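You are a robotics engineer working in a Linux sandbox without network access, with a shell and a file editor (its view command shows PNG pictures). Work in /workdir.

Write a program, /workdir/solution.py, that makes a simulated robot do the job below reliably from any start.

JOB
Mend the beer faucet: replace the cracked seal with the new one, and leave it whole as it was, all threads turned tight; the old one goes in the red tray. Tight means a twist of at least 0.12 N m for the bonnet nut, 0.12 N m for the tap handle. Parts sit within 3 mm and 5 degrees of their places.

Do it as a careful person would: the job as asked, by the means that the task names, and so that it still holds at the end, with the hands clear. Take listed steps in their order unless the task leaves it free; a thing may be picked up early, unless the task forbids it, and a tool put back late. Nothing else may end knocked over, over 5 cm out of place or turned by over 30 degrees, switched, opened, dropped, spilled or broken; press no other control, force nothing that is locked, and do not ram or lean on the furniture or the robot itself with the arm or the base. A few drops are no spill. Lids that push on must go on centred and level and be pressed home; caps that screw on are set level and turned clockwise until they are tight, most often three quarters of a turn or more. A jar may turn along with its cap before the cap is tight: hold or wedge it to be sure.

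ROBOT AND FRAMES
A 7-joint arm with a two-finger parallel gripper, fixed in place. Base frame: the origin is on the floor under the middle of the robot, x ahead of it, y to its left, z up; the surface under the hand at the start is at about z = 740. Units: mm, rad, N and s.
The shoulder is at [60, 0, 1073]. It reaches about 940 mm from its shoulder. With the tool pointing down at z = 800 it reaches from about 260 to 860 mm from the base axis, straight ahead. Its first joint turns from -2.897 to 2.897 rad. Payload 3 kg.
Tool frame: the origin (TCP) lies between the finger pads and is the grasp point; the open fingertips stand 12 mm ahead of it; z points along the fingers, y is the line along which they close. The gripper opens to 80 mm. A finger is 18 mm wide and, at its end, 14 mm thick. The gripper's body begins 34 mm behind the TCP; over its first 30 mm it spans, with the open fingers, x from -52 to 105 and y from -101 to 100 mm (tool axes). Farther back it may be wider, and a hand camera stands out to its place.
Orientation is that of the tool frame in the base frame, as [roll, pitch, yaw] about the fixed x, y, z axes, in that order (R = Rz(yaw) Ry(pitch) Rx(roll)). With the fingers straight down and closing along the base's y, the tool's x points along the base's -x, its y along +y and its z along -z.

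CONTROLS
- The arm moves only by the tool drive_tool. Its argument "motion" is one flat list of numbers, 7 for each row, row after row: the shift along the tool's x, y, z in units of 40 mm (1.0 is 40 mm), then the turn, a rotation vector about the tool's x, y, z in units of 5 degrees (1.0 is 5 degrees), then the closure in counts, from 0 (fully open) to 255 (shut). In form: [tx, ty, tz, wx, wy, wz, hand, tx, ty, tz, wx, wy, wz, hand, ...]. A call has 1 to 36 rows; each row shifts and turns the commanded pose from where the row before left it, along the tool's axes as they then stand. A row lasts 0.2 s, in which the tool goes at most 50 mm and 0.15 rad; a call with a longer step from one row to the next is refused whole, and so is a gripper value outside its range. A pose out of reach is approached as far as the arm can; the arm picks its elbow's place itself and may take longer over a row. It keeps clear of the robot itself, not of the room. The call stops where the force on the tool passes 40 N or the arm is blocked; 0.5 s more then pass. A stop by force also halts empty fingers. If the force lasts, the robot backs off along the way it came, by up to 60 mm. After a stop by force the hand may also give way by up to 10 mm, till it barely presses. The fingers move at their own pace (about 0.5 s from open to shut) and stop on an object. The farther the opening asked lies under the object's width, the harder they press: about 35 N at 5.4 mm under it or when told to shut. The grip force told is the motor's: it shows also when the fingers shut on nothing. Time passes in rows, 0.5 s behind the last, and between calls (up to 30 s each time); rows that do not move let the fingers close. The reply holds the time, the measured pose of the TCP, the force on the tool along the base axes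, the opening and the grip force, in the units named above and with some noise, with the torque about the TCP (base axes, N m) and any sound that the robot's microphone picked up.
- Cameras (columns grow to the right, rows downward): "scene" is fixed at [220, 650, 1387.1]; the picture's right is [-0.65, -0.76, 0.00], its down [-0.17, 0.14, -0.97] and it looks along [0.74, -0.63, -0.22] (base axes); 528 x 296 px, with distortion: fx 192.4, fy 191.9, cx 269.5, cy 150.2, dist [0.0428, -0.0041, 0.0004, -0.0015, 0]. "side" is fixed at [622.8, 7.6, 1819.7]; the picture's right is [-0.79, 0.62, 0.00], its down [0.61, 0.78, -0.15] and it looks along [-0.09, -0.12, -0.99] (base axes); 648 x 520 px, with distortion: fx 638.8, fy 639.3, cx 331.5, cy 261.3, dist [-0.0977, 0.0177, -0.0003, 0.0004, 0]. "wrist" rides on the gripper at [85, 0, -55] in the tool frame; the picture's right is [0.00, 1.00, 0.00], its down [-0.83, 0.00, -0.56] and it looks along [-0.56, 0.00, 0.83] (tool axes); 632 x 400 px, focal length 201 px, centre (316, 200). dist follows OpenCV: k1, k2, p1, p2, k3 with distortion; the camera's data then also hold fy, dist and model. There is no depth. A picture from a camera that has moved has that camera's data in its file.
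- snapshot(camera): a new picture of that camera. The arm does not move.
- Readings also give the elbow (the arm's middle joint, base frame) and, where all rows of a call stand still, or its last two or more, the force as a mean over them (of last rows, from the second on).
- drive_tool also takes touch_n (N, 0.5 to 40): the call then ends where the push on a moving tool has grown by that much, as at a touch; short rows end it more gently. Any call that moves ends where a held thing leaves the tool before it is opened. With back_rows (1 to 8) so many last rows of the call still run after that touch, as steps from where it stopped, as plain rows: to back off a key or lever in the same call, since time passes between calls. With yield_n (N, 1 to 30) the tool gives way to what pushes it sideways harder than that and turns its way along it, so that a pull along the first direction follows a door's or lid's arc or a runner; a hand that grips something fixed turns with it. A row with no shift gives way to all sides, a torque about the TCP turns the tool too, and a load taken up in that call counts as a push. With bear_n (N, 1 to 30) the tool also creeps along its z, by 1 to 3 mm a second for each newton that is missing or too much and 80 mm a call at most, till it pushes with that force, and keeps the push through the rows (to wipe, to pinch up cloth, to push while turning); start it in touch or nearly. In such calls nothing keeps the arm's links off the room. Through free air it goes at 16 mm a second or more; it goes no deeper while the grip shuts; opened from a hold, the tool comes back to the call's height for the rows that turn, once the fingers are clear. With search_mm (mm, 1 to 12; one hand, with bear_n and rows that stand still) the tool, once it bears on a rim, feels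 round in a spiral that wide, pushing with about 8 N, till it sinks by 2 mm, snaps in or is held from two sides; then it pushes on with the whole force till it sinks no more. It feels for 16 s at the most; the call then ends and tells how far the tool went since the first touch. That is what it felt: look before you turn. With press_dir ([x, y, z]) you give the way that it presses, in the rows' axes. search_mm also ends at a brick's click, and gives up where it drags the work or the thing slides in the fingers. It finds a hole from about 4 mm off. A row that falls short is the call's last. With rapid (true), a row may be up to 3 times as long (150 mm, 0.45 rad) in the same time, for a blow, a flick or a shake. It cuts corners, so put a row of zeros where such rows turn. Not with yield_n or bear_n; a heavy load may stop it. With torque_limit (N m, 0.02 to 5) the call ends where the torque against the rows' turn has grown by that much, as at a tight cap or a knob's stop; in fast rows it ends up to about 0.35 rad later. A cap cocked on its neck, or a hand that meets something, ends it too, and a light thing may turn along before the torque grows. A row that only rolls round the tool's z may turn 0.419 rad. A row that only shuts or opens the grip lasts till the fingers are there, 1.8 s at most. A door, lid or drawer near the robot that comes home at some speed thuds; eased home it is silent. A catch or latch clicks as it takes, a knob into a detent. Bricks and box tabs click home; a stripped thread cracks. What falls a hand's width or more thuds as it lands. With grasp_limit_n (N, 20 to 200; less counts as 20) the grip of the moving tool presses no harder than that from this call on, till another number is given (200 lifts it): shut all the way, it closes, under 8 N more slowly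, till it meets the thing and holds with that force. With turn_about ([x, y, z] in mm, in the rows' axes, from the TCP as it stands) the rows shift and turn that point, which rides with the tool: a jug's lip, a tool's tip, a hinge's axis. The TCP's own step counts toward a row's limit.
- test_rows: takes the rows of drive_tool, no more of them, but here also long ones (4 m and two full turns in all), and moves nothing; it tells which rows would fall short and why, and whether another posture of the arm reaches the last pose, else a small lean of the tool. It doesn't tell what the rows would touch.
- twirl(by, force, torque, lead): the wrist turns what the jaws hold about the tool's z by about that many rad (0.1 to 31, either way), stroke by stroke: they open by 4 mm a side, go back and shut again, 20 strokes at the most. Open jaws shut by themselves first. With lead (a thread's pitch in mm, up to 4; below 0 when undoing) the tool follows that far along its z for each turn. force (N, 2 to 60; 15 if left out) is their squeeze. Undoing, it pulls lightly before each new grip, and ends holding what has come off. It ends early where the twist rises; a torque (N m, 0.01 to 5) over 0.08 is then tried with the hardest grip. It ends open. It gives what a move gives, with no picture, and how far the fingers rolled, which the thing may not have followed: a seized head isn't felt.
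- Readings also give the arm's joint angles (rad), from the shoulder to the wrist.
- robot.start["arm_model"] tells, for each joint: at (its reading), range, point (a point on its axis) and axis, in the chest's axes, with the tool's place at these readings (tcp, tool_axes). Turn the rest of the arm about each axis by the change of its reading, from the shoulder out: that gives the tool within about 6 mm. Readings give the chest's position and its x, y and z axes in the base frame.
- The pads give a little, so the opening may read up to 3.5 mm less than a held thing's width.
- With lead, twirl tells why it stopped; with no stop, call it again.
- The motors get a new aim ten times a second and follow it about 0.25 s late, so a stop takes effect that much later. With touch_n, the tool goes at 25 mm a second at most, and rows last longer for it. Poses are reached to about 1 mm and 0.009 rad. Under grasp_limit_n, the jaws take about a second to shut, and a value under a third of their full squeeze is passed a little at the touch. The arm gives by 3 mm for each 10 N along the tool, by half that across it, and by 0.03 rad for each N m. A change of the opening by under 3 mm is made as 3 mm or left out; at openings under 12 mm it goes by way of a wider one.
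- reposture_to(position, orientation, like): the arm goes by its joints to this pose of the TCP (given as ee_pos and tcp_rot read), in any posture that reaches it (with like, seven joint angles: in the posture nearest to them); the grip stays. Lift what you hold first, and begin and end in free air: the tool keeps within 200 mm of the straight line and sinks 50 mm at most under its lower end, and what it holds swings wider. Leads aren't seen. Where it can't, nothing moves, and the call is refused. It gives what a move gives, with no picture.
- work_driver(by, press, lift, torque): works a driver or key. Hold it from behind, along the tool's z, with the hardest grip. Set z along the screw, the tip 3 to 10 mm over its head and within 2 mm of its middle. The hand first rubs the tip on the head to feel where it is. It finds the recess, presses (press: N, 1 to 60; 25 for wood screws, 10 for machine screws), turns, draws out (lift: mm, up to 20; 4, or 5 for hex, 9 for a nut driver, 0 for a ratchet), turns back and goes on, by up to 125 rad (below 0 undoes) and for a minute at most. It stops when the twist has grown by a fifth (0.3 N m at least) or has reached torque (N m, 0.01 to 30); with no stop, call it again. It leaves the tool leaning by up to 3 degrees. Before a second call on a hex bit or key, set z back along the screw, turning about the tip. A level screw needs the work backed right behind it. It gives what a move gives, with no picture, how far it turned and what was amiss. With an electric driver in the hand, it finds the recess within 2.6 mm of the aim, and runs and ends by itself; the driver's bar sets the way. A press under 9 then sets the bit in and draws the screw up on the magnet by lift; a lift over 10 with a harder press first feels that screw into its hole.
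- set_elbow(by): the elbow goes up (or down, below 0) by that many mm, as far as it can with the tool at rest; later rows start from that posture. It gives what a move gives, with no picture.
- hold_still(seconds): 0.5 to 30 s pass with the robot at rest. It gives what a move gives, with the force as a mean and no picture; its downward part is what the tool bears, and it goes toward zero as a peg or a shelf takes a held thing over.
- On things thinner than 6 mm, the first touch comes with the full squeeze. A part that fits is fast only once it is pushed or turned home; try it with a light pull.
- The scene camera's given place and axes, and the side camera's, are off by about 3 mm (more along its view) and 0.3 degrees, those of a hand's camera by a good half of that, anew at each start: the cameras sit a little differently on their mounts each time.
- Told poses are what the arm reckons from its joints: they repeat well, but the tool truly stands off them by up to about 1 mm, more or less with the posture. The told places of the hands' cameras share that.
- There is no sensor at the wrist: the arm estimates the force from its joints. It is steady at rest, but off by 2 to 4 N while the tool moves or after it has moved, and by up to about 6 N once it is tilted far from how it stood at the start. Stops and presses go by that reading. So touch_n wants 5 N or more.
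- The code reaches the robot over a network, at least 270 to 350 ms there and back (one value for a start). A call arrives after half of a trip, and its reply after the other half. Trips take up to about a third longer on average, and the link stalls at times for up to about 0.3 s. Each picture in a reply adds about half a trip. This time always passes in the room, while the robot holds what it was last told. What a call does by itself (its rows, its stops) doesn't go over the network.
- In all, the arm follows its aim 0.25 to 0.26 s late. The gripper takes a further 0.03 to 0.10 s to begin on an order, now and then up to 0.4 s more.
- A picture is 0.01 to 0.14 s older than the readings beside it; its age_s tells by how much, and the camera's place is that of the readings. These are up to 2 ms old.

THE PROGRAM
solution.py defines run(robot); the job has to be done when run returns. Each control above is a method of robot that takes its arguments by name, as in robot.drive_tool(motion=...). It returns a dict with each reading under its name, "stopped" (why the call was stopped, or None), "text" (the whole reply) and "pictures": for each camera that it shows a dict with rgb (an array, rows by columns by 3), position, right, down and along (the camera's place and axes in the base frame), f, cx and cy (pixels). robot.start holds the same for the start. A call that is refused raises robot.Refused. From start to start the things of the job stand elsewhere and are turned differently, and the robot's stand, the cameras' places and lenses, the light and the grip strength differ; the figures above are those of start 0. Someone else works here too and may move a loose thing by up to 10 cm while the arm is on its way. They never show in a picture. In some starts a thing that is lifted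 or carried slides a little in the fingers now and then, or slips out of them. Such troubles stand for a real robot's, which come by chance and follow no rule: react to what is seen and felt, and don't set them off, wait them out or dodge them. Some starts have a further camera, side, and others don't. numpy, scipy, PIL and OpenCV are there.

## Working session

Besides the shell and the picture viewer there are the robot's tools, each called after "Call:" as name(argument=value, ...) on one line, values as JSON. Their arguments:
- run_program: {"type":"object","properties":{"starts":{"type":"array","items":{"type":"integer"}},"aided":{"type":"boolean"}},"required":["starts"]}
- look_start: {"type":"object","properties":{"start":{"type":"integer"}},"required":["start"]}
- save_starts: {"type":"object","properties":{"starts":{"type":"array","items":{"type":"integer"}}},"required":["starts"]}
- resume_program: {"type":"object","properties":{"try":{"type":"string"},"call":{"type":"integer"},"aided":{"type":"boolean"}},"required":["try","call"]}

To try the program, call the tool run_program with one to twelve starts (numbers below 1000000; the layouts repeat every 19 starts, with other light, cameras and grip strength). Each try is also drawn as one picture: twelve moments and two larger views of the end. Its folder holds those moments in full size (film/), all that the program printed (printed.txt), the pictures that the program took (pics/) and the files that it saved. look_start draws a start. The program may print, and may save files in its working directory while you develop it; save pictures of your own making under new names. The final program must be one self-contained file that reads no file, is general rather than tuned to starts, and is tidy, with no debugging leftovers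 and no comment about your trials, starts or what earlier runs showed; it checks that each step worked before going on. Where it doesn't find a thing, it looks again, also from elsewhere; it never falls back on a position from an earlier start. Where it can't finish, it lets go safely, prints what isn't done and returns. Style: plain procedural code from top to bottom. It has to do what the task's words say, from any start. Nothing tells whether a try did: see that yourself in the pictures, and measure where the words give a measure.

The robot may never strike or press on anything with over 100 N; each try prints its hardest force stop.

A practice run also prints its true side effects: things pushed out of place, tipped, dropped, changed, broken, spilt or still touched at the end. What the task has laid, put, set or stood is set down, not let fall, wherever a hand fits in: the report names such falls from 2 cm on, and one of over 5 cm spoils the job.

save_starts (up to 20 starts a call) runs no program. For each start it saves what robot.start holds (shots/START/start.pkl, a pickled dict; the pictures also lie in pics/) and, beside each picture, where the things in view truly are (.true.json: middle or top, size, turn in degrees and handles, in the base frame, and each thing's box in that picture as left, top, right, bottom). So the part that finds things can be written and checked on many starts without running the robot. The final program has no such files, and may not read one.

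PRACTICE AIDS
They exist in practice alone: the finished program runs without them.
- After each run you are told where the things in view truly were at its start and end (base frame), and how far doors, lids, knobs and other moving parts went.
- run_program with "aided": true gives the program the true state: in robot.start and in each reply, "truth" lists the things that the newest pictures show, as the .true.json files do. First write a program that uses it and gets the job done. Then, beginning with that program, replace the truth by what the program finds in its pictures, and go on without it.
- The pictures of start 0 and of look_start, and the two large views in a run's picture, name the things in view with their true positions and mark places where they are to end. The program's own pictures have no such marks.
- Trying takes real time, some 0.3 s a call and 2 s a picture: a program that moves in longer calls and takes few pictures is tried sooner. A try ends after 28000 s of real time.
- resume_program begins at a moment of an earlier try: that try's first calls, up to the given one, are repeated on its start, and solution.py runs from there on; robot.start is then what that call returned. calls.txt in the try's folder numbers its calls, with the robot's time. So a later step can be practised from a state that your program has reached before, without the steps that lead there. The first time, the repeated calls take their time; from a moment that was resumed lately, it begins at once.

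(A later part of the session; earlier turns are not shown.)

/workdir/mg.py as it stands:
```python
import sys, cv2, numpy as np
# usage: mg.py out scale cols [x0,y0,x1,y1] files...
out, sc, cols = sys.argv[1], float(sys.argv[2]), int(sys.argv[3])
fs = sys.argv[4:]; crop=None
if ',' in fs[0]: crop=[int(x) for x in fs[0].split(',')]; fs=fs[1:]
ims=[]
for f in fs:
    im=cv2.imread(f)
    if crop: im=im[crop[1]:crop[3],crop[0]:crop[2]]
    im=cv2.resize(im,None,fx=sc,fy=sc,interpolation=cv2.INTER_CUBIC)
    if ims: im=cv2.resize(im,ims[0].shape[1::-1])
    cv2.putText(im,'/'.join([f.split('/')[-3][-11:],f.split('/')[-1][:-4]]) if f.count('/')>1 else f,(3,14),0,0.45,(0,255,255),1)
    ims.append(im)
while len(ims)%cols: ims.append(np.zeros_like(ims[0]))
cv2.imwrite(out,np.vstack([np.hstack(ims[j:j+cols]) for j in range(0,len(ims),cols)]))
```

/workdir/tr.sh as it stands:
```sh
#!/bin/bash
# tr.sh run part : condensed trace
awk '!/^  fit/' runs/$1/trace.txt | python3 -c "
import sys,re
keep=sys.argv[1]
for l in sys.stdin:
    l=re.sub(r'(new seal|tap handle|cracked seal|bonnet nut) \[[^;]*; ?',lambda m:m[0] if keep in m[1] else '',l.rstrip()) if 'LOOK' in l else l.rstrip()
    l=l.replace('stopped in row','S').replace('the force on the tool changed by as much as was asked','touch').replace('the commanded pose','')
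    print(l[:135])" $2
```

```bash
cd /workdir && sed -n 520,1144p dev.py
```

```text
    return feet[score.argmax()] if len(feet) and score.max() > 1.2 else None


def centre_on_handle(bot, foot):
    """Views the handle from three sides, which gives both its axis and the camera's offset."""
    move(bot, at(foot, HIGH + 40), facing(bearing(foot)))
    foot, match = fit(look(bot, "above"), HANDLE, foot, 16)
    if match < 0.6:
        return False
    equations, readings = [], []
    for turn in (2.9, 1.35, -0.2):
        move(bot, foot + (HANDLE.height + HOVER) * UP, facing(bearing(foot) + turn))
        found, match = fit(look(bot, "ring"), HANDLE, foot)
        if match < 0.6:
            return False
        equations.append(np.hstack([np.eye(2), bot.R[:2, :2]]))
        readings.append(found[:2])
    equations, readings = np.vstack(equations), np.hstack(readings)
    solution = np.linalg.lstsq(equations, readings, rcond=None)[0]
    say("ring", solution, np.abs(equations @ solution - readings).max())  #DEV
    if np.abs(equations @ solution - readings).max() > 1.0:
        return False
    bot.axis, bot.lens = at(solution, 0), bot.lens + at(solution[2:], 0)
    return True


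def find_front(bot):
    """The heading from which the faucet is seen side on, spout to the left, by the edges of its plate."""
    half, start, end, _ = FAUCET[0]
    heads = np.radians(np.arange(360))
    scores = 0
    for margin in (-8, -4, 4, 8):
        edge = [(-half - margin, y, 0) for y in np.linspace(start, end, 30)]
        edge += [(x, y, 0) for x in np.linspace(-half, half, 15) for y in (start - margin, end + margin)]
        points = bot.axis + np.array(edge) @ spin(-heads[:, None] * UP)
        scores = scores + np.sign(margin) * (bot.ground[cell_of(points)] != OTHER).mean(1)
    return wrap(heads[scores.argmax()], bearing(bot.axis))


def find_faucet(bot):
    leave_start(bot)
    first = bearing(bot.p)
    for angle in np.clip(first + np.array([0, -0.8, 0.5, -1.6, 0]), -2.0, 1.7):
        move(bot, polar(angle, 500, 1190), facing(angle, -0.2))
        bot.bench_colour = None
        view = look(bot, "first")
        bare = (ground_in(view)[0] == BARE) & (radius(CELLS) > 250) & (radius(CELLS) < 1000)
        bare = largest(ndimage.binary_opening(ndimage.binary_closing(bare), iterations=6))
        if bare.sum() * CELL ** 2 < 200 ** 2:
            continue
        pixels = project(view, CELLS[bare])
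        bot.bench_colour = np.median(read(view.hue, pixels, 0)), np.median(read(view.sat, pixels, 0))
        views = survey(bot, bearing(CELLS[convex(bare)].mean(0)))
        map_bench(bot, views)
        foot = spot_handle(bot, views)
        if foot is not None and centre_on_handle(bot, foot):
            views = survey(bot, bearing(bot.axis) - 0.08)
            map_bench(bot, views)
            bot.front = find_front(bot)
            log("front", bot.front - bearing(bot.axis))  #DEV
            seals = [p for view in views for p in blobs(bot, view, NEW_SEAL)]
            if seals:
                bot.places[NEW_SEAL.name] = seals[len(seals) // 2]
            return
        rise(bot, 1130)
    raise Trouble("the faucet was not found")


def sight_stem(bot):
    """Measures the bare stem's place anew, since the faucet stands loose and shifts a little.

    Its top may glare, so only its sides are trusted, and three lines of sight are crossed."""
    bot.opening = 80
    for lost in (False, False, True, False):
        if lost:
            transit(bot, at(bot.axis, HIGH), facing(bot.front))
            bot.axis = at(fit(look(bot, "stem wide"), STEM, at(bot.axis, STEM_TOP), 110)[0], 0)
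        normals, offsets = [], []
        for turn in (-0.5, 0.55, 0):
            transit(bot, at(bot.axis, STEM_TOP + TIP + 6), facing(bot.front + turn))
            view = look(bot, "stem")
            found, match = fit(view, STEM, at(bot.axis, STEM_TOP), 8)
            across = np.cross(UP, found - view.position)[:2] / apart(found, view.position)
            if match > 0.5:
                normals.append(across)
                offsets.append(across @ found[:2])
        if len(normals) > 1:
            axis = at(np.linalg.lstsq(normals, offsets, rcond=None)[0], 0)
            say("axis", axis - bot.axis, len(normals), np.abs(normals @ axis[:2] - offsets).max())  #DEV
            if np.abs(normals @ axis[:2] - offsets).max() < 0.6:
                shift, bot.axis = apart(axis, bot.axis), axis
                if shift < (5 if len(normals) == 3 else 1.5):
                    return
    raise Trouble("the faucet's stem was not found")


# ---------------------------------------------------------------- room on the bench

def relief(bot, without):
    """Heights over the bench of all that stands on it, without one of the loose parts."""
    ahead, left = ((CELLS - bot.axis) @ unit(bot.front + turn) for turn in (0, np.pi / 2))
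    faucet = np.max([height * ((np.abs(ahead) < half) & (left > start) & (left < end))
                     for half, start, end, height in FAUCET], 0)
    heights = np.where(faucet > 0, faucet, LEVELS[bot.ground])
    tray = convex(largest((bot.ground == TRAY) & bot.bench))
    heights[tray] = np.where(room(~tray)[tray] < 14, 25, LEVELS[TRAY])
    things = (bot.ground == OTHER) & (room(~bot.bench) > 16) & (room(faucet > 0) > 8) & ~tray
    things = sizes(ndimage.binary_opening(things)) * CELL ** 2 > 3000
    heights[things] = 40
    leaflet = largest(things & behind_faucet(bot, CELLS))
    if leaflet.any():
        depth = ahead - ahead[leaflet].min()
        foot = left[leaflet & (depth < 40)]
        slope = (depth >= 0) & (left >= foot.min()) & (left <= foot.max())
        heights[slope] = 40 * np.ceil(np.clip(depth[slope] / 20, 1, 7))
    for part in (HANDLE, NUT, OLD_SEAL, NEW_SEAL):
        if part is not without and part.name in bot.places:
            heights[apart(CELLS, bot.places[part.name]) < part.width / 2 + 3] += part.height
    return heights


def hand_shape(lean, opening):
    """Points on the underside of the fingers, gripper, camera and wrist, from the TCP, at heading 0."""
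    points = [(x, side * (opening / 2 + y), z) for x in (-9, 9) for side in (-1, 1)
              for y, z in ((0, 7), (14, 7), (26, -22))]
    points += [(x, y, -34) for x in (-28, 0, 28) for y in np.linspace(-101, 101, 15)]
    points += [(x, y, -38) for x in (-52, 50, 70, 88, 105) for y in (-20, 0, 20)]
    points += [55 * unit(angle) + z * UP for angle in np.arange(0, 6.2, 0.35) for z in (-100, -170, -240)]
    return np.array(points) @ facing(0, lean).T


def gauge(bot, part):
    """Gives a function that rates headings for the hand at a place, in all of some poses (height, lean).

    The rating is the gap left to the things round the part, less what strains the arm or has failed."""
    heights = relief(bot, part)
    levels = np.unique(heights)
    gaps = [np.minimum(room(heights >= level), 25) - np.minimum(room(heights < level), 50) for level in levels]
    gaps = np.array(gaps + [np.full(heights.shape, 25)])

    def rate(place, headings, poses):
        shape = np.vstack([hand_shape(lean, part.width + 18) + height * UP for height, lean in poses])
        points = place + shape @ spin(-headings[:, None] * UP)
        gap = gaps[(np.searchsorted(levels, points[..., 2] - BENCH - 3), *cell_of(points))].min(1)
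        turns = wrap(headings - bearing(place), 0.9)
        wrists = np.array([radius(place - 210 * np.sin(lean) * unit(headings)) for _, lean in poses])
        strain = 2 * np.abs(turns) + 60 * (np.abs(turns - 1) > 2.4) + 3 * np.maximum(np.abs(wrists - 535) - 225, 0).max(0)
        failed = sum((apart(p, place) < 15) * (np.abs(wrap(headings - tried)) < 0.45) for p, tried in bot.bumps)
        return gap + 3 * np.minimum(gap - 8, 0) - strain - 60 * failed
    return rate


def levels_round(bot, place, part, distance):
    return relief(bot, part)[cell_of(place + distance * unit(np.linspace(0, 2 * np.pi, 25)))]


def on_ground(bot, place, part):
    """The place at the height of what a part there lies on."""
    around = levels_round(bot, place, part, part.width / 2 + 9)
    return at(place, BENCH + min(np.median(around), FAUCET[0][3]))


def hand_pose(bot, part, place, height, headings=None, leans=(0.0, 0.12, 0.24, 0.35)):
    """The heading and lean that keep the hand clearest of what is round a part on the bench."""
    headings = bearing(place) + TURNS if headings is None else headings
    rate = gauge(bot, part)
    scores = np.array([rate(place, headings, [(height, lean)]) - 50 * lean for lean in leans])
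    lean, head = np.unravel_index(scores.argmax(), scores.shape)
    log("  heading", wrap(headings[head] - bearing(place), 0.9), leans[lean], np.max(scores))  #DEV
    return headings[head], leans[lean]


def free_places(bot, part, poses):
    """Flat places with room for the hand in the poses, as (place, heading), the safest for the part first."""
    rate = gauge(bot, part)
    flat = np.maximum(room(bot.ground != BARE), room(bot.ground != MATTED)) > 32
    usable = flat & bot.bench & (np.abs(radius(CELLS) - 530) < 210) & (bearing(CELLS) < 1.6)
    spacing = np.minimum(room((bot.ground == TRAY) & bot.bench) + 80, 160)
    for name, place in bot.places.items():
        spacing = np.minimum(spacing, apart(CELLS, place) + (0 if HANDLE.name in (name, part.name) else 70))
    score = spacing + np.minimum(room(~bot.bench), 150) - 0.1 * apart(CELLS, bot.axis)
    score -= 80 * behind_faucet(bot, CELLS)
    for place in (CELLS + LEVELS[bot.ground, None] * UP)[usable][np.argsort(-score[usable])][::3]:
        ratings = rate(place, bearing(place) + TURNS, poses)
        if ratings.max() > 16:
            yield place, bearing(place) + TURNS[ratings.argmax()]


# ---------------------------------------------------------------- loose parts

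def look_down_on(bot, place, tag=""):
    z = OVER_LEAFLET if behind_faucet(bot, place) else carry_height(bot.held) if bot.held else HIGH
    transit(bot, polar(bearing(place), np.clip(radius(place) + (30 if bot.held else 0), 360, 750), z),
            facing(bearing(place)))
    view = look(bot, tag)
    update_ground(bot, view)
    return view


def seek(bot, part, false_leads):
    """Finds a loose part: from over its last place, else from all round the faucet."""
    bot.opening = 80
    last = bot.places.get(part.name, bot.axis - 120 * unit(bot.front))
    around = [bot.axis + r * unit(bot.front + turn)
              for r, turn in ((170, np.pi), (170, 1.9), (170, -1.9), (310, 1.8), (310, -1.8))]
    for place in [last] + around:
        for _ in range(3):
            found = [p for p in blobs(bot, look_down_on(bot, place, "high"), part)
                     if all(apart(p, lead) > 15 for lead in false_leads)]
            if not found:
                break
            nearest = min(found, key=lambda p: apart(p, last))
            if apart(nearest, place) < 40:
                bot.places[part.name] = nearest
                return on_ground(bot, nearest, part)
            place = nearest
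    raise Trouble(f"the {part.name} was not found")


def posture(bot, view, part, guess):
    """How the part rests near the guess: ("upright", "upturned", "lying" or None, its foot, its heading)."""
    foot, match = fit(view, part, guess, 14)
    if part is NUT:
        other_foot, other_match = fit(view, UPTURNED_NUT, guess, 14)
        if other_match > 0.65 and match < 0.85 * other_match:
            return "upturned", other_foot, None
    if match > 0.65:
        return "upright", foot, None
    foot, way, match = (guess, *knurls(view, guess)) if part is NUT else fit_lying(view, part, guess)
    if part is not HANDLE and np.cos(way - bot.way) < 0:
        way += np.pi        # its ends look alike, so the way in which it was last tipped decides
    return "lying" if match > (0.2 if part is NUT else 0.55) else None, foot, way


def hover_over(bot, part):
    """Brings the open hand close over the part, standing it up first if it has fallen.

    Gives its foot, the hand's orientation and the last view."""
    false_leads = [place for name, place in bot.places.items() if name != part.name]
    for _ in range(12):
        foot = seek(bot, part, false_leads)
        head, bot.lean = hand_pose(bot, part, foot, part.grip)
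        R = facing(head, bot.lean)
        bot.opening = part.width + 22
        above = at(foot - 200 * R[:, 2], bot.p[2])
        move(bot, above, R)
        for _ in range(3):
            approach(bot, foot + part.height * UP - HOVER * R[:, 2], R)
            view = look(bot, "hover")
            state, found, way = posture(bot, view, part, foot)
            log("  posture", state, found, way)  #DEV
            if state != "upright":
                break
            if apart(found, foot) < 4:
                return found, R, view
            foot = found
        move(bot, above)
        if state in ("upturned", "lying"):
            print(f"The {part.name} has fallen over; standing it up.")
            tip_over(bot, part, on_ground(bot, found, part), way)
            withdraw(bot, HIGH)
        else:
            say("no match at hover", part.name)  #DEV
            false_leads.append(foot)
    raise Trouble(f"the {part.name} does not stand upright")


def pick(bot, part):
    """Takes a part from the bench."""
    foot, R, view = hover_over(bot, part)
    to_grip = part.height / 2 * UP - (part.grip - part.height / 2) * R[:, 2]
    bot.opening = part.width + (16 if part.pitch else 6)
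    bot.bumps.append((foot, heading(R)))
    ready = foot + to_grip - (part.height - part.grip + TIP + 5) * (R[:, 2] if part.pitch else -UP)
    approach(bot, ready, R)
    settle(bot, ready, R)
    if not part.pitch:
        # A seal is so flat that the fingertips are first set on the ground beside it.
        lower(bot, BENCH + to_grip[2] - 5, 6, 1)
        level = bot.p[2] + 1.5 - to_grip[2]
        say("level", part.name, level - foot[2], 0)  #DEV
        if abs(level - foot[2]) > 3:
            foot = onto_plane(view, project(view, foot + part.height * UP), level + part.height)
        foot = at(foot, level)
    else:
        approach(bot, foot + to_grip, R)
    settle(bot, foot + to_grip, R)
    grasp(bot, part)
    bot.bumps.pop()
    bot.in_hand = bot.R.T @ (foot - bot.p) * [1, 0, 1]
    look(bot, "gripped")  #DEV
    move(bot, bot.p + 25 * UP - 40 * at(R[:, 2], 0), step=10)


def set_down(bot, foot, head):
    """Lowers the held part until it stands at the foot given, and lets go of it there."""
    part = bot.held
    R = facing(head, bot.lean)
    goal = foot - R @ bot.in_hand
    slack = 14 + part.height / 3
    transit(bot, at(goal, bot.p[2]), R)
    approach(bot, goal + (slack + 4) * UP, R)
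    touched = lower(bot, goal[2] - 8)
    log("  set", part.name, bot.p - goal, touched)  #DEV
    if not touched or bot.p[2] > goal[2] + slack:
        raise Trouble(f"the {part.name} found no footing")
    jaws(bot, part.width + 20)
    bot.places[part.name] = foot


def choose_place(bot, poses):
    """A free place for the held part, checked from above, and a heading that has room there."""
    bot.places.pop(bot.held.name, None)
    seen = []
    for _ in range(5):
        options = list(islice(free_places(bot, bot.held, poses), 150))
        for place, head in options:
            if any(apart(place, looked_at) < 25 for looked_at in seen):
                log("  spot", place, head - bearing(place))  #DEV
                return place, head
        seen.append(options[0][0] if options else bot.axis + 170 * unit(bot.front + 2 + 0.6 * len(seen)))
        look_down_on(bot, seen[-1], "spot")
    raise Trouble(f"there is no room for the {bot.held.name}")


def park(bot):
    """Stands the held part on a free stretch of the bench."""
    part = bot.held
    place, head = choose_place(bot, [(part.grip, bot.lean), (part.grip, 0.0)])
    set_down(bot, place, head)
    rise(bot, place[2] + part.height + HOVER, 15)
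    look(bot, "set")  #DEV


def swing(part, top_ahead):
    """The hand's poses (height, lean) in which it grips a fallen part and lets go of it turned up.

    The handle is swung all the way; a short part falls the rest of the way by itself."""
    grip = part.width / 2 + 7
    angle = np.pi / 2 if part is HANDLE else FORWARD - BACKWARD
    first, second = (BACKWARD, BACKWARD + angle) if top_ahead else (FORWARD, FORWARD - angle)
    return [(grip, first), (max(0.8 * part.height, grip), second)]


def move_into_open(bot, part, place, way):
    """Lays a fallen part where there is room to tip it over."""
    grip = part.width / 2 + 4
    turns = np.arange(0, 6, np.pi if part is HANDLE else np.pi / 2)
    head, bot.lean = hand_pose(bot, part, place, grip, None if way is None else way + turns)
    along = 1 if way is None else round(np.cos(head - way))
    R = facing(head, bot.lean)
    bot.opening = part.width + 18
    move(bot, at(place - 200 * R[:, 2], bot.p[2]), R)
    bot.bumps.append((place, head))
    approach(bot, place + grip * UP - 12 * R[:, 2], R)
    if move(bot, place + grip * UP, step=2, touch_n=7):
        move(bot, bot.p + UP)
    grasp(bot, part, part.width if along else part.height)
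    bot.bumps.pop()
    bot.in_hand = bot.R.T @ (grip * -UP)
    move(bot, bot.p + 25 * UP - 40 * at(R[:, 2], 0), step=10)
    place, bot.way = choose_place(bot, [(grip, bot.lean)] + swing(part, along >= 0))
    set_down(bot, place, bot.way)
    bot.way += np.pi * (along < 0)
    look(bot, "laid")  #DEV


def tip_over(bot, part, place, way):
    """Turns a fallen part a quarter turn toward upright, or first moves it to where that can be done.

    way is the heading from its foot to its top, or None if it is upside down."""
    rate = gauge(bot, part)
    ahead = bearing(place) + TURNS if way is None else np.array([way])
    choices = [(rating, head, swing(part, top_ahead)) for top_ahead, headings in ((True, ahead), (False, ahead + np.pi))
               for rating, head in zip(rate(place, headings, swing(part, top_ahead)), headings)]
    rating, head, ((grip, first), (height, second)) = max(choices)
    log("  swing", rating, wrap(head - bearing(place), 0.9), first)  #DEV
    if rating < 8 or np.ptp(levels_round(bot, place, part, 26)) or room(~bot.bench)[cell_of(place)] < 55:
        move_into_open(bot, part, place, way)
        return
    bot.opening = part.width + 24
    move(bot, at(place, bot.p[2]), facing(head))
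    bot.bumps.append((place, head))
    approach(bot, place + 90 * UP, facing(head))
    approach(bot, place + (grip + 25) * UP, facing(head, first))
    approach(bot, place + grip * UP, facing(head, first))
    grasp(bot, part)
    bot.bumps.pop()
    look(bot, "leaned")  #DEV
    rise(bot, place[2] + height + 20)
    move(bot, bot.p, facing(head, second))
    look(bot, "swung")  #DEV
    lower(bot, place[2] + grip - 12)
    jaws(bot, part.width + 24)
    look(bot, "tipped")  #DEV
    bot.way = head + np.pi * (second < first)


def tray_middle(bot):
    """The middle of the red tray's floor as the ground map has it, or None."""
    tray = convex(largest(ndimage.binary_closing((bot.ground == TRAY) & bot.bench)))
    return at(CELLS[tray].mean(0), BENCH + LEVELS[TRAY]) if 75 ** 2 < tray.sum() * CELL ** 2 < 150 ** 2 else None


def find_tray(bot):
    middle = tray_middle(bot)
    for turn in (np.pi, -2.0, 2.0, np.pi, -1.6, 1.6):
        place = bot.axis + 220 * unit(bot.front + turn) if middle is None else middle
        look_down_on(bot, place, "tray")
        middle = tray_middle(bot)
        if middle is not None and apart(middle, place) < 25:
            return middle
    raise Trouble("the red tray was not found")


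# ---------------------------------------------------------------- work on the faucet

def sight_handle(bot):
    """Measures the faucet's place anew by the handle, and tells whether the handle is on it."""
    bot.opening = 80
    transit(bot, at(bot.axis, HANDLE.seat + HANDLE.height + HOVER), facing(bot.front))
    found, match = fit(look(bot, "handle"), HANDLE, at(bot.axis, HANDLE.seat))
    if match > 0.6:
        # A handle that sits high seems shifted along the view, so only the sideways part counts.
        bot.axis = bot.axis + bot.R[:, 1] * [1, 1, 0] * ((found - bot.axis) * [1, 1, 0] @ bot.R[:, 1])
    return match > 0.35


def feel_top(bot, part, force=6):
    """The height of the part's top on the faucet, by the fingertips; None if it is not there."""
    if not (part is HANDLE and sight_handle(bot)):
        sight_stem(bot)
        if part is HANDLE:
            return None
    top = part.seat + part.height + TIP
    bot.opening = 13
    settle(bot, at(bot.axis, max(top + 19, STEM_TOP + TIP + 4)), facing(bot.front))
    lower(bot, top + 4, 8, 3)
    if not lower(bot, top - 4, force, 0.8):
        return None
    height = bot.p[2] - TIP
    move(bot, at(bot.axis, bot.p[2] + 6))
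    say("top", part.name, height - part.seat - part.height)  #DEV
    return height


def unscrew(bot, part, top):
    """Turns the part left, stroke by stroke, until it follows a lift. Gives how high it came."""
    for _ in range(18):
        jaws(bot, part.width + 16)
        drive(bot, roll_rows(bot, ROLL_RIGHT))
        settle(bot, at(bot.axis, top - part.height + part.grip), facing(heading(bot.R)))
        grasp(bot, part)
        start = bot.roll
        drive(bot, roll_rows(bot, ROLL_LEFT))
        top += part.pitch * (start - bot.roll) / (2 * np.pi)
        before = bot.p[2]
        drive(bot, [row(bot, (0, 0, -2))] * 2)
        log("  stroke", top, "rise", bot.p[2] - before)  #DEV
        if bot.p[2] - before > 2.0:
            return top
        drive(bot, [row(bot, (0, 0, 4))])
    raise Trouble(f"the {part.name} does not come off")


def screw(bot, part, travel):
    """Turns the part right, stroke by stroke, until the torque stops two strokes in a row."""
    stopped_before = False
    while travel > -3 * part.pitch:
        jaws(bot, part.width + 14)
        drive(bot, roll_rows(bot, ROLL_LEFT))
        move(bot, at(bot.axis, part.seat + part.grip + max(travel, 0)), facing(heading(bot.R)))
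        grasp(bot, part)
        drive(bot, [row(bot, (0, 0, 1))])
        start = bot.roll
        stopped = drive(bot, roll_rows(bot, ROLL_RIGHT), torque_limit=0.3 if travel > -0.5 else 0.24)
        travel -= part.pitch * max(bot.roll - start, 0.3) / (2 * np.pi)
        log("  stroke", travel, stopped)  #DEV
        if stopped and stopped_before and bot.roll - start < 0.8:
            say("tight", part.name, travel)  #DEV
            return
        stopped_before = stopped
    raise Trouble(f"the {part.name} does not turn tight")


def take_off(bot, part, top):
    """Frees the part whose top was felt at that height, and lifts it off the stem."""
    bot.tops.setdefault(part.seat, top)
    if part.pitch:
        bot.travel.setdefault(part.name, unscrew(bot, part, top) - bot.tops[part.seat])
    else:
        jaws(bot, part.width + 18)
        settle(bot, at(bot.axis, max(top - part.height, part.seat) + part.grip), facing(bot.front))
        grasp(bot, part)
    bot.in_hand, bot.lean = part.grip * UP, 0.0
    rise(bot, carry_height(part), 7)


def slide_on(bot, part):
    """Lowers the held part over the stem as far as it goes without turning."""
    R = facing(bearing(bot.axis) if bot.lean else bot.front, bot.lean)
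    over = at(bot.axis, STEM_TOP) - R @ bot.in_hand
    depth = STEM_TOP - part.seat - bot.travel.get(part.name, 0)
    move(bot, at(bot.p - 80 * at(bot.R[:, 2], 0), carry_height(part)))
    transit(bot, at(over, carry_height(part)), R)
    look(bot, "over stem")  #DEV
    for _ in range(3):
        if not lower(bot, over[2] + 9, 8, 3):
            settle(bot, over + 9 * UP, R)
            for searches in range(2):
                touched = lower(bot, over[2] - depth - 7, 7)
                say("slide", part.name, bot.p[2] - over[2] + depth, touched)  #DEV
                if touched and bot.p[2] < over[2] - depth + 0.38 * depth + 1:
                    return
                if not touched or searches or bot.p[2] > over[2] + 4:
                    break
                drive(bot, [row(bot)] * 10, bear_n=8, search_mm=5, press_dir=list(-bot.R[2]))
        # It may have slid down in the fingers: setting its rim on the stem's top tells how far.
        rise(bot, max(bot.p[2] + depth, over[2]) + 5, 7)
        move(bot, at(over + part.rim * unit(heading(R)), bot.p[2]))
        if lower(bot, over[2] - 5, 6):
            say("slid", part.name, bot.p[2] - over[2])  #DEV
            over[2] = bot.p[2]
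            bot.in_hand = R.T @ (at(bot.axis, STEM_TOP) - over)
        rise(bot, over[2] + 12, 7)
        move(bot, at(over, bot.p[2]))
    raise Trouble(f"the {part.name} does not go onto the stem")


# ---------------------------------------------------------------- the job

def remove(bot, part):
    top = feel_top(bot, part)
    if top is not None:
        take_off(bot, part, top)
        if part.pitch:
            park(bot)
    elif part.seat not in bot.tops:
        raise Trouble(f"the {part.name} was not felt on the faucet")
    elif part.pitch:
        hover_over(bot, part)       # it has slipped out on the way, so see that it stands on the bench


def lay_in_tray(bot, part):
    if bot.held is None:
        pick(bot, part)
    middle = find_tray(bot)
    set_down(bot, middle, hand_pose(bot, part, middle, part.grip, leans=[bot.lean])[0])
    rise(bot, BENCH + 110)
    if fit(look(bot, "in tray"), part, middle, 25)[1] < 0.6:
        raise Trouble(f"the {part.name} was not seen in the tray")


def put_on(bot, part):
    top = feel_top(bot, part)
    if top is None:
        pick(bot, part)
        slide_on(bot, part)
        del bot.places[part.name]
    if part.pitch:
        screw(bot, part, bot.travel[part.name] if top is None else top - bot.tops[part.seat])
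    jaws(bot, part.width + 18)
    top = feel_top(bot, part)
    if top is not None and top > bot.tops[part.seat] + 1.5 and not part.pitch:
        feel_top(bot, part, force=20)
        top = feel_top(bot, part)
    if top is None:
        raise Trouble(f"the {part.name} is not on the faucet")
    if top > bot.tops[part.seat] + 1.5:
        take_off(bot, part, top)
        raise Trouble(f"the {part.name} did not go all the way home")


def clear_hand(bot):
    """Empties the hand and takes it up: a loose part is stood on the bench, a fast one let go."""
    if bot.in_hand is not None:
        rise(bot, carry_height(bot.held), 10)
        park(bot)
    elif bot.p[2] < HIGH:
        jaws(bot, min(bot.width + 16, 80))
    withdraw(bot, HIGH)


def attempt(bot, words, step, arguments):
    """Tries a step up to five times, with the hand cleared after each failure."""
    for failures in range(6):
        try:
            if failures:
                clear_hand(bot)
            if failures < 5:
                step(bot, *arguments)
                return True
        except (Trouble, bot.robot.Refused) as trouble:
            print(f"Trying to {words}: {trouble}.")
            log("## TROUBLE", trouble)  #DEV
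    return False


def new_bot(robot):
    return Record(robot=robot, opening=80, held=None, in_hand=None, lens=np.zeros(3), bench_colour=None,
                  n=0,  #DEV
                  places={}, tops={}, travel={}, bumps=[], way=0.0)


def run(robot):
    bot = new_bot(robot)
    note(bot, robot.start)
    steps = [("find the faucet", find_faucet, ()),
             ("take off the tap handle", remove, (HANDLE,)),
             ("take off the bonnet nut", remove, (NUT,)),
             ("take off the cracked seal", remove, (OLD_SEAL,)),
             ("lay the cracked seal in the red tray", lay_in_tray, (OLD_SEAL,)),
             ("fit the new seal", put_on, (NEW_SEAL,)),
             ("screw the bonnet nut tight", put_on, (NUT,)),
             ("screw the tap handle tight", put_on, (HANDLE,))]
    undone = []
    for number, (words, step, arguments) in enumerate(steps):
        if not attempt(bot, words, step, arguments):
            undone.append(words)
            if step is not lay_in_tray:
                undone += [later for later, _, _ in steps[number + 1:]]
                break
    attempt(bot, "take the hand clear", rise, (HIGH + 60,))
    look(bot, "done")  #DEV
    print("Not done: " + "; ".join(undone) if undone else "The faucet is mended.")
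```

Call:
resume_program(try="027_start237", call=205, aided=true)

```text
start 237: the program ran to its end; ended at 690 s after 201 calls; force stops 0; side effects: faucet bonnet is still touched; picture: runs/033_start237/film.png
truly, at the start (base frame, mm): new seal middle [187.0, 685.0, 750.0], turned -144.0 degrees; bonnet nut middle [350.0, 647.0, 857.0], turned -45.0 degrees; tap handle middle [350.0, 647.0, 923.0], turned -45.0 degrees; faucet scrap top [481.0, 460.0, 744.0], turned -45.0 degrees
truly, at the end (base frame, mm): new seal middle [187.0, 685.0, 750.0], turned -144.0 degrees; bonnet nut middle [182.0, 711.0, 782.0], turned 72.0 degrees; tap handle middle [282.0, 555.0, 781.0], turned 171.0 degrees; faucet scrap top [481.0, 460.0, 744.0], turned -45.0 degrees; bar mat middle [144.0, 753.0, 743.0], turned -17.0 degrees; beer faucet middle [368.0, 629.0, 819.0], turned -45.0 degrees; faucet leaflet middle [499.0, 790.0, 873.0], turned -45.0 degrees; red tray middle [481.0, 460.0, 752.0], turned -45.0 degrees
DROP from [-95.  39. 938.]
  lies at [-49. 104. 750.] 0
  in hand [-0.1 -0.7 -0.2] 0 lean 0.0
DROP from [-111.   38.  937.]
  lies at [-60. 108. 750.] 0
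  in hand [ 0.2 -0.2 -0.5] 0 lean 0.0
DROP from [-227.   92.  866.]
  lies at [-83. 171. 756.] 180
WRONG 21 None for upturned
The bonnet nut has fallen over; standing it up.
WRONG 25 None for upturned
The bonnet nut has fallen over; standing it up.
WRONG 30 None for lying
The bonnet nut has fallen over; standing it up.
  in hand [-0.7  0.1 -0.5] 0 lean 0.0
DROP from [-190.   90.  901.]
  lies at [-87. 197. 756.] 0
  in hand [ 0.1  0.3 -0.6] 0 lean 0.0
DROP from [-165.   60.  880.]
  lies at [-80. 163. 756.] 0
  in hand [ 0.2  0.3 -0.5] 0 lean 0.0
```

```bash
cd /workdir && cat show.py && ./tr.sh 033_start237 nut | sed -n 1,140p | cut -c1-200
```

```text
import sys, data, subprocess
# show.py out scale cols crop run:n run:n ...
fs=[]
for a in sys.argv[5:]:
    r,n=a.split(':'); L=data.load('runs/'+r)
    fs+=[e['file'] for e in L if str(e['n']) in n.split(',') or e['tag'] in n.split(',')]
subprocess.run(['python3','mg.py',*sys.argv[1:5],*fs])
    t320.5 p[129.0, 747.6, 936.1] r[-3.142, 0.0, -1.658] F[1.1, -2.3, -1.0] Tz-0.03 w26.6 q7 0.12
    t321.9 p[124.8, 747.9, 936.3] r[-3.14, 0.0, -1.667] F[-0.4, -0.8, 0.0] Tz0.0 w26.6 q7 0.134
  LOOK 1 spot bonnet nut [125.0, 748.0, 926.0] 0; 
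  spot [124. 736. 746.] 0.0
    t325.3 p[241.3, 689.0, 936.9] r[3.14, 0.003, -2.023] F[0.9, 0.1, -2.3] Tz0.02 w26.6 q7 0.3
    t326.7 p[256.1, 685.1, 937.5] r[-3.037, 0.033, -2.094] F[-0.3, -1.1, -0.2] Tz-0.04 w59.8 q7 0.417  heard=thud
    t328.1 p[255.6, 684.4, 989.2] r[-3.037, 0.032, -2.093] F[0.1, -1.0, -1.9] Tz-0.05 w59.8 q7 0.396
    t329.7 p[278.1, 577.9, 989.9] r[3.136, 0.005, -1.932] F[0.6, -0.5, -2.1] Tz-0.01 w59.8 q7 0.065
  LOOK 2 check bonnet nut [244.0, 689.0, 750.0] 0; 
    t331.8 p[255.9, 686.3, 990.7] r[-3.138, -0.009, -1.848] F[2.6, -1.1, -0.5] Tz-0.03 w79.8 q7 0.087
  LOOK 3 high bonnet nut [244.0, 689.0, 750.0] 0; 
  blob bonnet nut [ 27.14 642.2  752.6 ] 168.65 0.46
  blob bonnet nut [243.44 692.97 752.6 ] 661.94 1.0
  heading 1.0 0.0 9.31
    t335.2 p[242.9, 692.4, 990.3] r[-3.136, 0.0, -0.831] F[1.2, -1.0, 0.5] Tz-0.11 w48.6 q7 -0.85
    t343.9 p[242.6, 693.6, 792.4] r[-3.137, 0.001, -0.834] F[-1.2, -0.1, -0.4] Tz0.0 w48.6 q7 -0.787
  LOOK 4 hover bonnet nut [244.0, 689.0, 750.0] 0; 
  posture upright [243.9  688.96 740.  ] None
    t345.5 p[244.9, 688.8, 793.4] r[3.136, 0.002, -0.826] F[1.0, 0.1, -2.5] Tz-0.02 w48.6 q7 -0.805
  LOOK 5 hover bonnet nut [244.0, 689.0, 750.0] 0; 
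  posture upright [244.01 688.61 740.  ] None
    t347.4 p[243.5, 689.2, 777.4] r[-3.14, 0.001, -0.833] F[1.1, 0.4, -1.8] Tz0.04 w42.7 q7 -0.789
    t348.4 p[243.7, 687.9, 778.1] r[-3.14, 0.001, -0.833] F[0.1, 0.8, -2.0] Tz0.01 w42.7 q7 -0.789
    t349.4 p[244.3, 688.4, 777.8] r[3.141, 0.001, -0.833] F[-0.4, 0.4, -1.1] Tz0.0 w42.7 q7 -0.791
    t350.9 p[244.4, 689.0, 760.1] r[-3.14, 0.002, -0.824] F[1.6, 0.5, 0.1] Tz0.06 w42.7 q7 -0.796
    t351.9 p[243.2, 687.9, 760.0] r[3.136, -0.003, -0.833] F[0.6, 1.1, -0.1] Tz-0.01 w42.7 q7 -0.787
    t352.9 p[244.2, 689.2, 760.0] r[3.136, -0.003, -0.833] F[-0.1, -0.5, -0.4] Tz-0.08 w42.7 q7 -0.789
    t354.0 p[244.2, 688.1, 760.2] r[3.138, -0.003, -0.833] F[1.0, -1.1, -0.9] Tz-0.04 w42.7 q7 -0.789
    t355.0 p[243.9, 688.4, 760.0] r[3.136, -0.003, -0.833] F[0.7, -0.6, -0.8] Tz-0.06 w42.7 q7 -0.789
    t356.2 p[243.9, 688.3, 760.1] r[3.136, -0.003, -0.833] F[0.5, -0.8, -0.6] Tz-0.07 w26.9 q7 -0.789
  LOOK 6 gripped bonnet nut [244.0, 689.0, 750.0] 0; 
    t358.1 p[243.7, 688.4, 784.4] r[3.136, -0.003, -0.833] F[0.4, -0.7, -1.7] Tz0.02 w26.9 q7 -0.791
  LOOK 7 check bonnet nut [244.0, 689.0, 775.0] 0; 
    t361.4 p[242.8, 688.6, 936.9] r[3.136, -0.003, -0.833] F[0.5, 0.0, -1.2] Tz-0.02 w26.9 q7 -0.829
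    t364.1 p[133.4, 745.6, 935.4] r[-3.14, 0.003, -1.66] F[0.7, 0.0, 0.2] Tz-0.04 w26.9 q7 0.105
  LOOK 8 spot bonnet nut [133.0, 747.0, 927.0] 1; 
  spot [124. 736. 746.] 0.0
    t367.2 p[238.4, 690.5, 936.5] r[-3.14, 0.004, -1.668] F[-0.7, -1.1, -0.1] Tz0.02 w26.9 q7 -0.04
    t368.6 p[239.7, 684.8, 936.9] r[3.07, -0.042, -1.665] F[0.3, 1.4, -0.2] Tz-0.07 w59.8 q7 -0.101  heard=thud
    t370.0 p[239.2, 684.3, 989.7] r[3.072, -0.042, -1.665] F[-0.7, -2.2, -0.6] Tz-0.16 w59.8 q7 -0.103
    t371.6 p[278.0, 578.3, 989.9] r[-3.142, 0.002, -1.93] F[-0.3, -1.3, -2.4] Tz-0.03 w59.8 q7 0.059
  LOOK 9 check bonnet nut [233.0, 685.0, 750.0] 0; 
    t373.7 p[239.7, 686.0, 990.3] r[3.14, -0.004, -1.826] F[0.6, 0.2, -2.0] Tz-0.08 w79.8 q7 0.093
  LOOK 10 high bonnet nut [233.0, 685.0, 750.0] 0; 
  blob bonnet nut [233.22 688.61 752.6 ] 681.72 0.91
  heading 1.1 0.0 9.11
    t377.0 p[233.0, 688.2, 990.0] r[-3.137, -0.002, -0.71] F[0.8, 2.1, -0.3] Tz-0.1 w49.0 q7 -0.944
    t385.7 p[232.6, 688.1, 793.5] r[-3.138, 0.0, -0.724] F[0.3, -1.7, 1.2] Tz-0.03 w49.0 q7 -0.88
  LOOK 11 hover bonnet nut [233.0, 685.0, 750.0] 0; 
  posture upright [233.8  685.45 740.  ] None
    t387.6 p[233.7, 685.6, 778.1] r[3.138, 0.005, -0.716] F[0.2, -0.9, -1.4] Tz0.04 w43.0 q7 -0.894
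    t388.6 p[234.3, 685.7, 778.2] r[-3.138, -0.002, -0.715] F[0.3, 0.5, 0.4] Tz0.0 w43.0 q7 -0.887
    t389.6 p[233.4, 685.8, 777.0] r[-3.14, -0.002, -0.715] F[-1.4, -0.2, 0.6] Tz-0.01 w43.0 q7 -0.885
    t390.6 p[234.4, 684.8, 778.5] r[-3.138, -0.002, -0.715] F[0.5, -1.9, -1.3] Tz0.05 w43.0 q7 -0.887
    t391.6 p[234.0, 685.8, 778.3] r[-3.14, -0.002, -0.715] F[-2.2, -0.5, -1.0] Tz0.01 w43.0 q7 -0.887
    t393.1 p[233.4, 685.3, 760.3] r[-3.138, -0.002, -0.715] F[1.8, 1.1, -0.4] Tz-0.07 w43.0 q7 -0.881
    t394.1 p[233.4, 685.1, 759.9] r[3.138, 0.005, -0.724] F[1.1, 1.1, -1.2] Tz-0.15 w43.0 q7 -0.881
    t395.1 p[233.5, 685.1, 760.0] r[3.138, 0.005, -0.724] F[1.2, 1.1, -1.3] Tz-0.15 w43.0 q7 -0.881
    t396.2 p[234.6, 686.1, 759.5] r[3.138, 0.005, -0.724] F[1.6, 0.8, -0.9] Tz-0.11 w43.0 q7 -0.883
    t397.2 p[233.8, 685.1, 760.0] r[3.14, 0.005, -0.724] F[1.7, 0.8, -1.6] Tz-0.06 w43.0 q7 -0.88
    t398.4 p[233.9, 685.1, 760.0] r[3.134, 0.002, -0.724] F[-0.2, -0.1, -2.2] Tz-0.07 w26.9 q7 -0.881
  LOOK 12 gripped bonnet nut [234.0, 685.0, 751.0] 0; 
    t400.3 p[233.1, 684.9, 785.0] r[3.134, 0.002, -0.724] F[0.3, -0.1, -1.4] Tz-0.04 w26.9 q7 -0.885
  LOOK 13 check bonnet nut [233.0, 685.0, 776.0] 0; 
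    t403.6 p[233.8, 685.2, 935.4] r[3.134, 0.002, -0.724] F[-0.3, 0.7, -2.5] Tz-0.07 w26.9 q7 -0.925
    t406.3 p[132.8, 746.2, 936.7] r[-3.14, 0.0, -1.658] F[0.8, -0.1, -2.3] Tz0.01 w26.9 q7 0.099
  LOOK 14 spot bonnet nut [133.0, 746.0, 928.0] 1; 
  spot [124. 736. 746.] 0.0
    t408.2 p[129.4, 734.1, 935.7] r[3.138, 0.0, -1.49] F[0.1, -1.3, -1.3] Tz-0.03 w26.9 q7 -0.054
    t410.0 p[129.5, 733.8, 866.3] r[3.142, 0.001, -1.491] F[-0.8, 0.1, -0.2] Tz-0.1 w26.9 q7 -0.037
    t411.4 p[123.7, 738.6, 865.9] r[-3.112, -0.035, -1.401] F[-0.6, -1.4, -0.9] Tz-0.1 w59.8 q7 -0.096  heard=thud
    t413.6 p[123.0, 738.7, 990.0] r[-3.114, -0.033, -1.401] F[0.1, 0.3, 0.2] Tz0.0 w59.8 q7 -0.124
    t415.8 p[278.1, 578.8, 991.0] r[-3.138, 0.001, -1.925] F[-1.0, 0.7, -1.6] Tz-0.01 w59.8 q7 0.058
  LOOK 15 check bonnet nut [174.0, 715.0, 756.0] 180; 
    t418.6 p[124.0, 739.3, 989.6] r[3.14, -0.009, -1.661] F[-0.4, -1.2, 0.5] Tz-0.06 w79.8 q7 0.105
  LOOK 16 high bonnet nut [174.0, 715.0, 756.0] 180; 
  blob bonnet nut [175.65 720.57 752.6 ] 778.25 0.93
    t421.3 p[176.4, 720.8, 990.1] r[3.14, 0.004, -1.724] F[0.3, 0.1, -0.9] Tz-0.05 w79.8 q7 0.091
  LOOK 17 high bonnet nut [174.0, 715.0, 756.0] 180; 
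    t424.9 p[225.0, 530.6, 990.1] r[3.141, -0.002, -1.881] F[1.3, -0.2, -0.3] Tz0.03 w79.8 q7 0.04
  LOOK 18 high bonnet nut [174.0, 715.0, 756.0] 180; 
  blob bonnet nut [174.57 726.68 752.6 ] 640.02 0.86
    t427.6 p[174.1, 726.8, 989.6] r[-3.134, -0.002, -1.73] F[0.7, 0.9, -1.7] Tz-0.02 w79.8 q7 0.101
  LOOK 19 high bonnet nut [174.0, 715.0, 756.0] 180; 
    t429.4 p[200.3, 726.9, 990.4] r[3.136, 0.002, -1.751] F[1.0, 1.2, -0.3] Tz0.01 w79.8 q7 0.079
  LOOK 20 high bonnet nut [174.0, 715.0, 756.0] 180; 
  blob bonnet nut [173.56 720.14 752.6 ] 790.6 1.0
  heading 0.0 0.0 25.0
    t431.9 p[174.1, 720.2, 990.2] r[3.138, 0.002, -1.735] F[2.5, -0.2, 0.5] Tz0.0 w48.6 q7 0.103
    t440.4 p[174.3, 720.1, 799.2] r[-3.14, 0.0, -1.729] F[0.4, -1.6, -0.5] Tz0.0 w48.6 q7 0.136
  LOOK 21 hover bonnet nut [174.0, 715.0, 756.0] 180; 
  knurls 1.48 0.11
  posture upturned [174. 715. 746.] None
    t442.9 p[173.1, 720.3, 989.5] r[-3.14, 0.0, -1.729] F[-0.2, -1.3, -0.5] Tz-0.14 w48.6 q7 0.106
  swing -11.0 1.5 -0.77
  heading 0.2 0.0 24.6
    t444.3 p[173.7, 714.9, 990.4] r[-3.138, 0.0, -1.525] F[0.7, 0.9, -2.7] Tz-0.01 w44.8 q7 -0.086
    t453.7 p[173.5, 715.3, 775.6] r[-3.138, 0.0, -1.529] F[1.4, -1.2, 0.5] Tz0.05 w44.8 q7 -0.037
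    t455.9 p[174.2, 715.3, 763.1] r[-3.138, 0.0, -1.529] F[1.4, -0.3, 2.6] Tz0.01 w44.8 q7 -0.037
    t457.6 p[174.6, 714.6, 763.3] r[3.14, 0.002, -1.527] F[-1.4, 1.9, 0.7] Tz-0.08 w26.9 q7 -0.042
    t459.1 p[174.2, 714.9, 788.4] r[3.14, 0.0, -1.527] F[-0.4, 0.4, -1.9] Tz-0.04 w26.9 q7 -0.044
    t462.6 p[175.0, 715.0, 936.5] r[3.138, 0.0, -1.527] F[-0.6, -0.8, -0.6] Tz0.01 w26.9 q7 -0.084
    t464.6 p[116.8, 748.3, 935.6] r[-3.138, 0.0, -1.646] F[-0.9, -1.4, -0.7] Tz0.11 w26.9 q7 0.11
  LOOK 22 spot bonnet nut [117.0, 748.0, 929.0] 179; 
  spot [124. 736. 746.] 1.6
    t468.7 p[124.6, 735.6, 935.8] r[3.14, 0.002, -0.071] F[0.9, 0.5, 0.4] Tz0.06 w26.9 q7 -1.374
    t475.4 p[122.9, 736.6, 789.4] r[3.14, 0.002, -0.052] F[0.9, -1.7, 0.0] Tz0.03 w26.9 q7 -1.356
    t480.0 p[123.5, 736.7, 763.2] r[3.138, 0.002, -0.052] F[-0.3, -2.0, 0.9] Tz-0.01 w26.9 q7 -1.356 S 19: touch;  now lies on the row'
  set bonnet nut [-0.46  0.73 -0.3 ] True
    t481.2 p[123.5, 736.7, 763.2] r[3.138, 0.002, -0.052] F[-0.3, -1.8, 0.8] Tz-0.01 w47.2 q7 -1.356
  LOOK 23 laid bonnet nut [124.0, 737.0, 756.0] 180; 
    t484.9 p[123.3, 735.2, 990.0] r[-3.133, 0.001, -0.043] F[2.4, 0.0, -1.9] Tz-0.02 w47.2 q7 -1.412
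    t488.1 p[123.6, 736.0, 990.5] r[-3.14, -0.004, -1.663] F[0.9, -1.7, -0.9] Tz-0.03 w80.1 q7 0.12
  LOOK 24 high bonnet nut [124.0, 737.0, 756.0] 180; 
  blob bonnet nut [124.16 742.39 752.6 ] 766.83 1.0
  heading 0.0 0.0 25.0
    t490.0 p[125.0, 742.0, 989.7] r[-3.14, -0.003, -1.66] F[-0.5, -1.7, 2.1] Tz-0.03 w49.0 q7 0.113
    t498.4 p[123.3, 743.8, 798.9] r[-3.14, 0.004, -1.651] F[0.2, -0.6, 0.0] Tz0.06 w49.0 q7 0.141
  LOOK 25 hover bonnet nut [124.0, 737.0, 756.0] 180; 
  knurls 1.38 0.11
  posture upturned [124. 737. 746.] None
    t500.9 p[124.4, 741.9, 990.4] r[3.141, 0.004, -1.651] F[1.6, -0.4, 0.1] Tz0.0 w49.0 q7 0.108
  swing 21.8 1.6 -0.77
    t504.3 p[124.1, 736.7, 990.8] r[3.142, -0.003, -0.059] F[-1.9, -0.2, -2.0] Tz-0.01 w52.1 q7 -1.395
    t511.3 p[123.3, 737.6, 835.6] r[3.14, 0.005, -0.056] F[2.5, -0.7, -0.9] Tz0.05 w52.1 q7 -1.358
    t513.9 p[125.8, 736.7, 792.3] r[-3.138, -0.773, -0.063] F[-1.0, -0.4, -1.6] Tz-0.06 w52.1 q7 -0.96
    t515.7 p[122.5, 737.2, 766.0] r[-3.14, -0.773, -0.06] F[-1.4, 0.3, -2.1] Tz0.03 w52.1 q7 -0.948
    t517.0 p[122.6, 737.1, 765.7] r[-3.14, -0.773, -0.06] F[-2.3, -1.2, -1.8] Tz0.1 w26.9 q7 -0.948
  LOOK 26 leaned bonnet nut [124.0, 737.0, 757.0] 180; 
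    t518.7 p[122.4, 736.7, 787.1] r[-3.14, -0.771, -0.06] F[0.7, -1.8, -4.6] Tz0.04 w26.9 q7 -0.956
    t521.4 p[122.6, 737.4, 786.4] r[3.136, 0.432, -0.059] F[0.2, -0.8, 0.4] Tz-0.02 w26.9 q7 -1.611
  LOOK 27 swung bonnet nut [115.0, 738.0, 781.0] 111; 
    t526.1 p[123.0, 737.7, 767.5] r[3.135, 0.431, -0.059] F[0.6, -1.7, 1.8] Tz-0.06 w26.9 q7 -1.621 S 17: touch;  now lies on the row's
    t527.3 p[123.0, 737.7, 767.5] r[3.135, 0.431, -0.059] F[0.3, -1.3, 1.2] Tz-0.07 w51.1 q7 -1.621
  LOOK 28 tipped bonnet nut [121.0, 742.0, 760.0] 90; 
    t530.2 p[168.5, 734.8, 866.6] r[3.135, 0.431, -0.059] F[0.6, 1.9, -0.7] Tz-0.04 w51.1 q7 -1.641
    t532.4 p[169.9, 733.8, 990.5] r[-3.133, 0.005, -0.06] F[-0.3, 0.3, -0.9] Tz0.09 w51.1 q7 -1.44
    t535.5 p[122.5, 742.7, 989.4] r[-3.138, -0.004, -1.657] F[1.6, 0.5, -1.7] Tz-0.01 w80.1 q7 0.138
  LOOK 29 high bonnet nut [121.0, 742.0, 760.0] 90; 
  blob bonnet nut [121.28 746.15 752.6 ] 693.32 0.97
```

```bash
cd /workdir && python show.py v/a.png 3 3 216,90,416,290 033_start237:4,11,21,25,30 032_start237:hover 2>/dev/null || (ls runs | tail; python show.py v/a.png 3 3 216,90,416,290 033_start237:4,11,21,25,30); grep -A4 -E "LOOK (21|25|30) " runs/033_start237/trace.txt | cut -c1-220
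```

```text
027_start237
027_start242
027_start244
027_start3
028_start228
029_start228
030_start228
031_start228
032_start228
033_start237
  LOOK 21 hover new seal [187.0, 685.0, 750.0] 0; bonnet nut [174.0, 715.0, 756.0] 180; tap handle [282.0, 555.0, 781.0] 0;
  fit bonnet nut [173.73 714.89 746.  ] off [ 0.17 -5.25] dz 0.53 match 0.54
  fit bonnet nut [173.71 714.66 746.  ] off [ 0.15 -5.48] dz 1.83 match 0.63
  knurls 1.48 0.11
  posture upturned [174. 715. 746.] None
--
  LOOK 25 hover new seal [187.0, 685.0, 750.0] 0; bonnet nut [124.0, 737.0, 756.0] 180; tap handle [282.0, 555.0, 781.0] 0;
  fit bonnet nut [124.23 735.5  746.  ] off [ 0.08 -6.89] dz -0.87 match 0.37
  fit bonnet nut [124.18 735.56 746.  ] off [ 0.02 -6.83] dz 0.55 match 0.46
  knurls 1.38 0.11
  posture upturned [124. 737. 746.] None
--
  LOOK 30 hover new seal [187.0, 685.0, 750.0] 0; bonnet nut [121.0, 742.0, 760.0] 90; tap handle [282.0, 555.0, 781.0] 0;
  fit bonnet nut [123.   748.19 746.  ] off [1.72 2.05] dz -1.39 match 0.26
  fit bonnet nut [118.32 737.23 746.  ] off [-2.96 -8.92] dz -1.23 match 0.33
  knurls 3.03 0.19
  knurls 3.03 0.19
```

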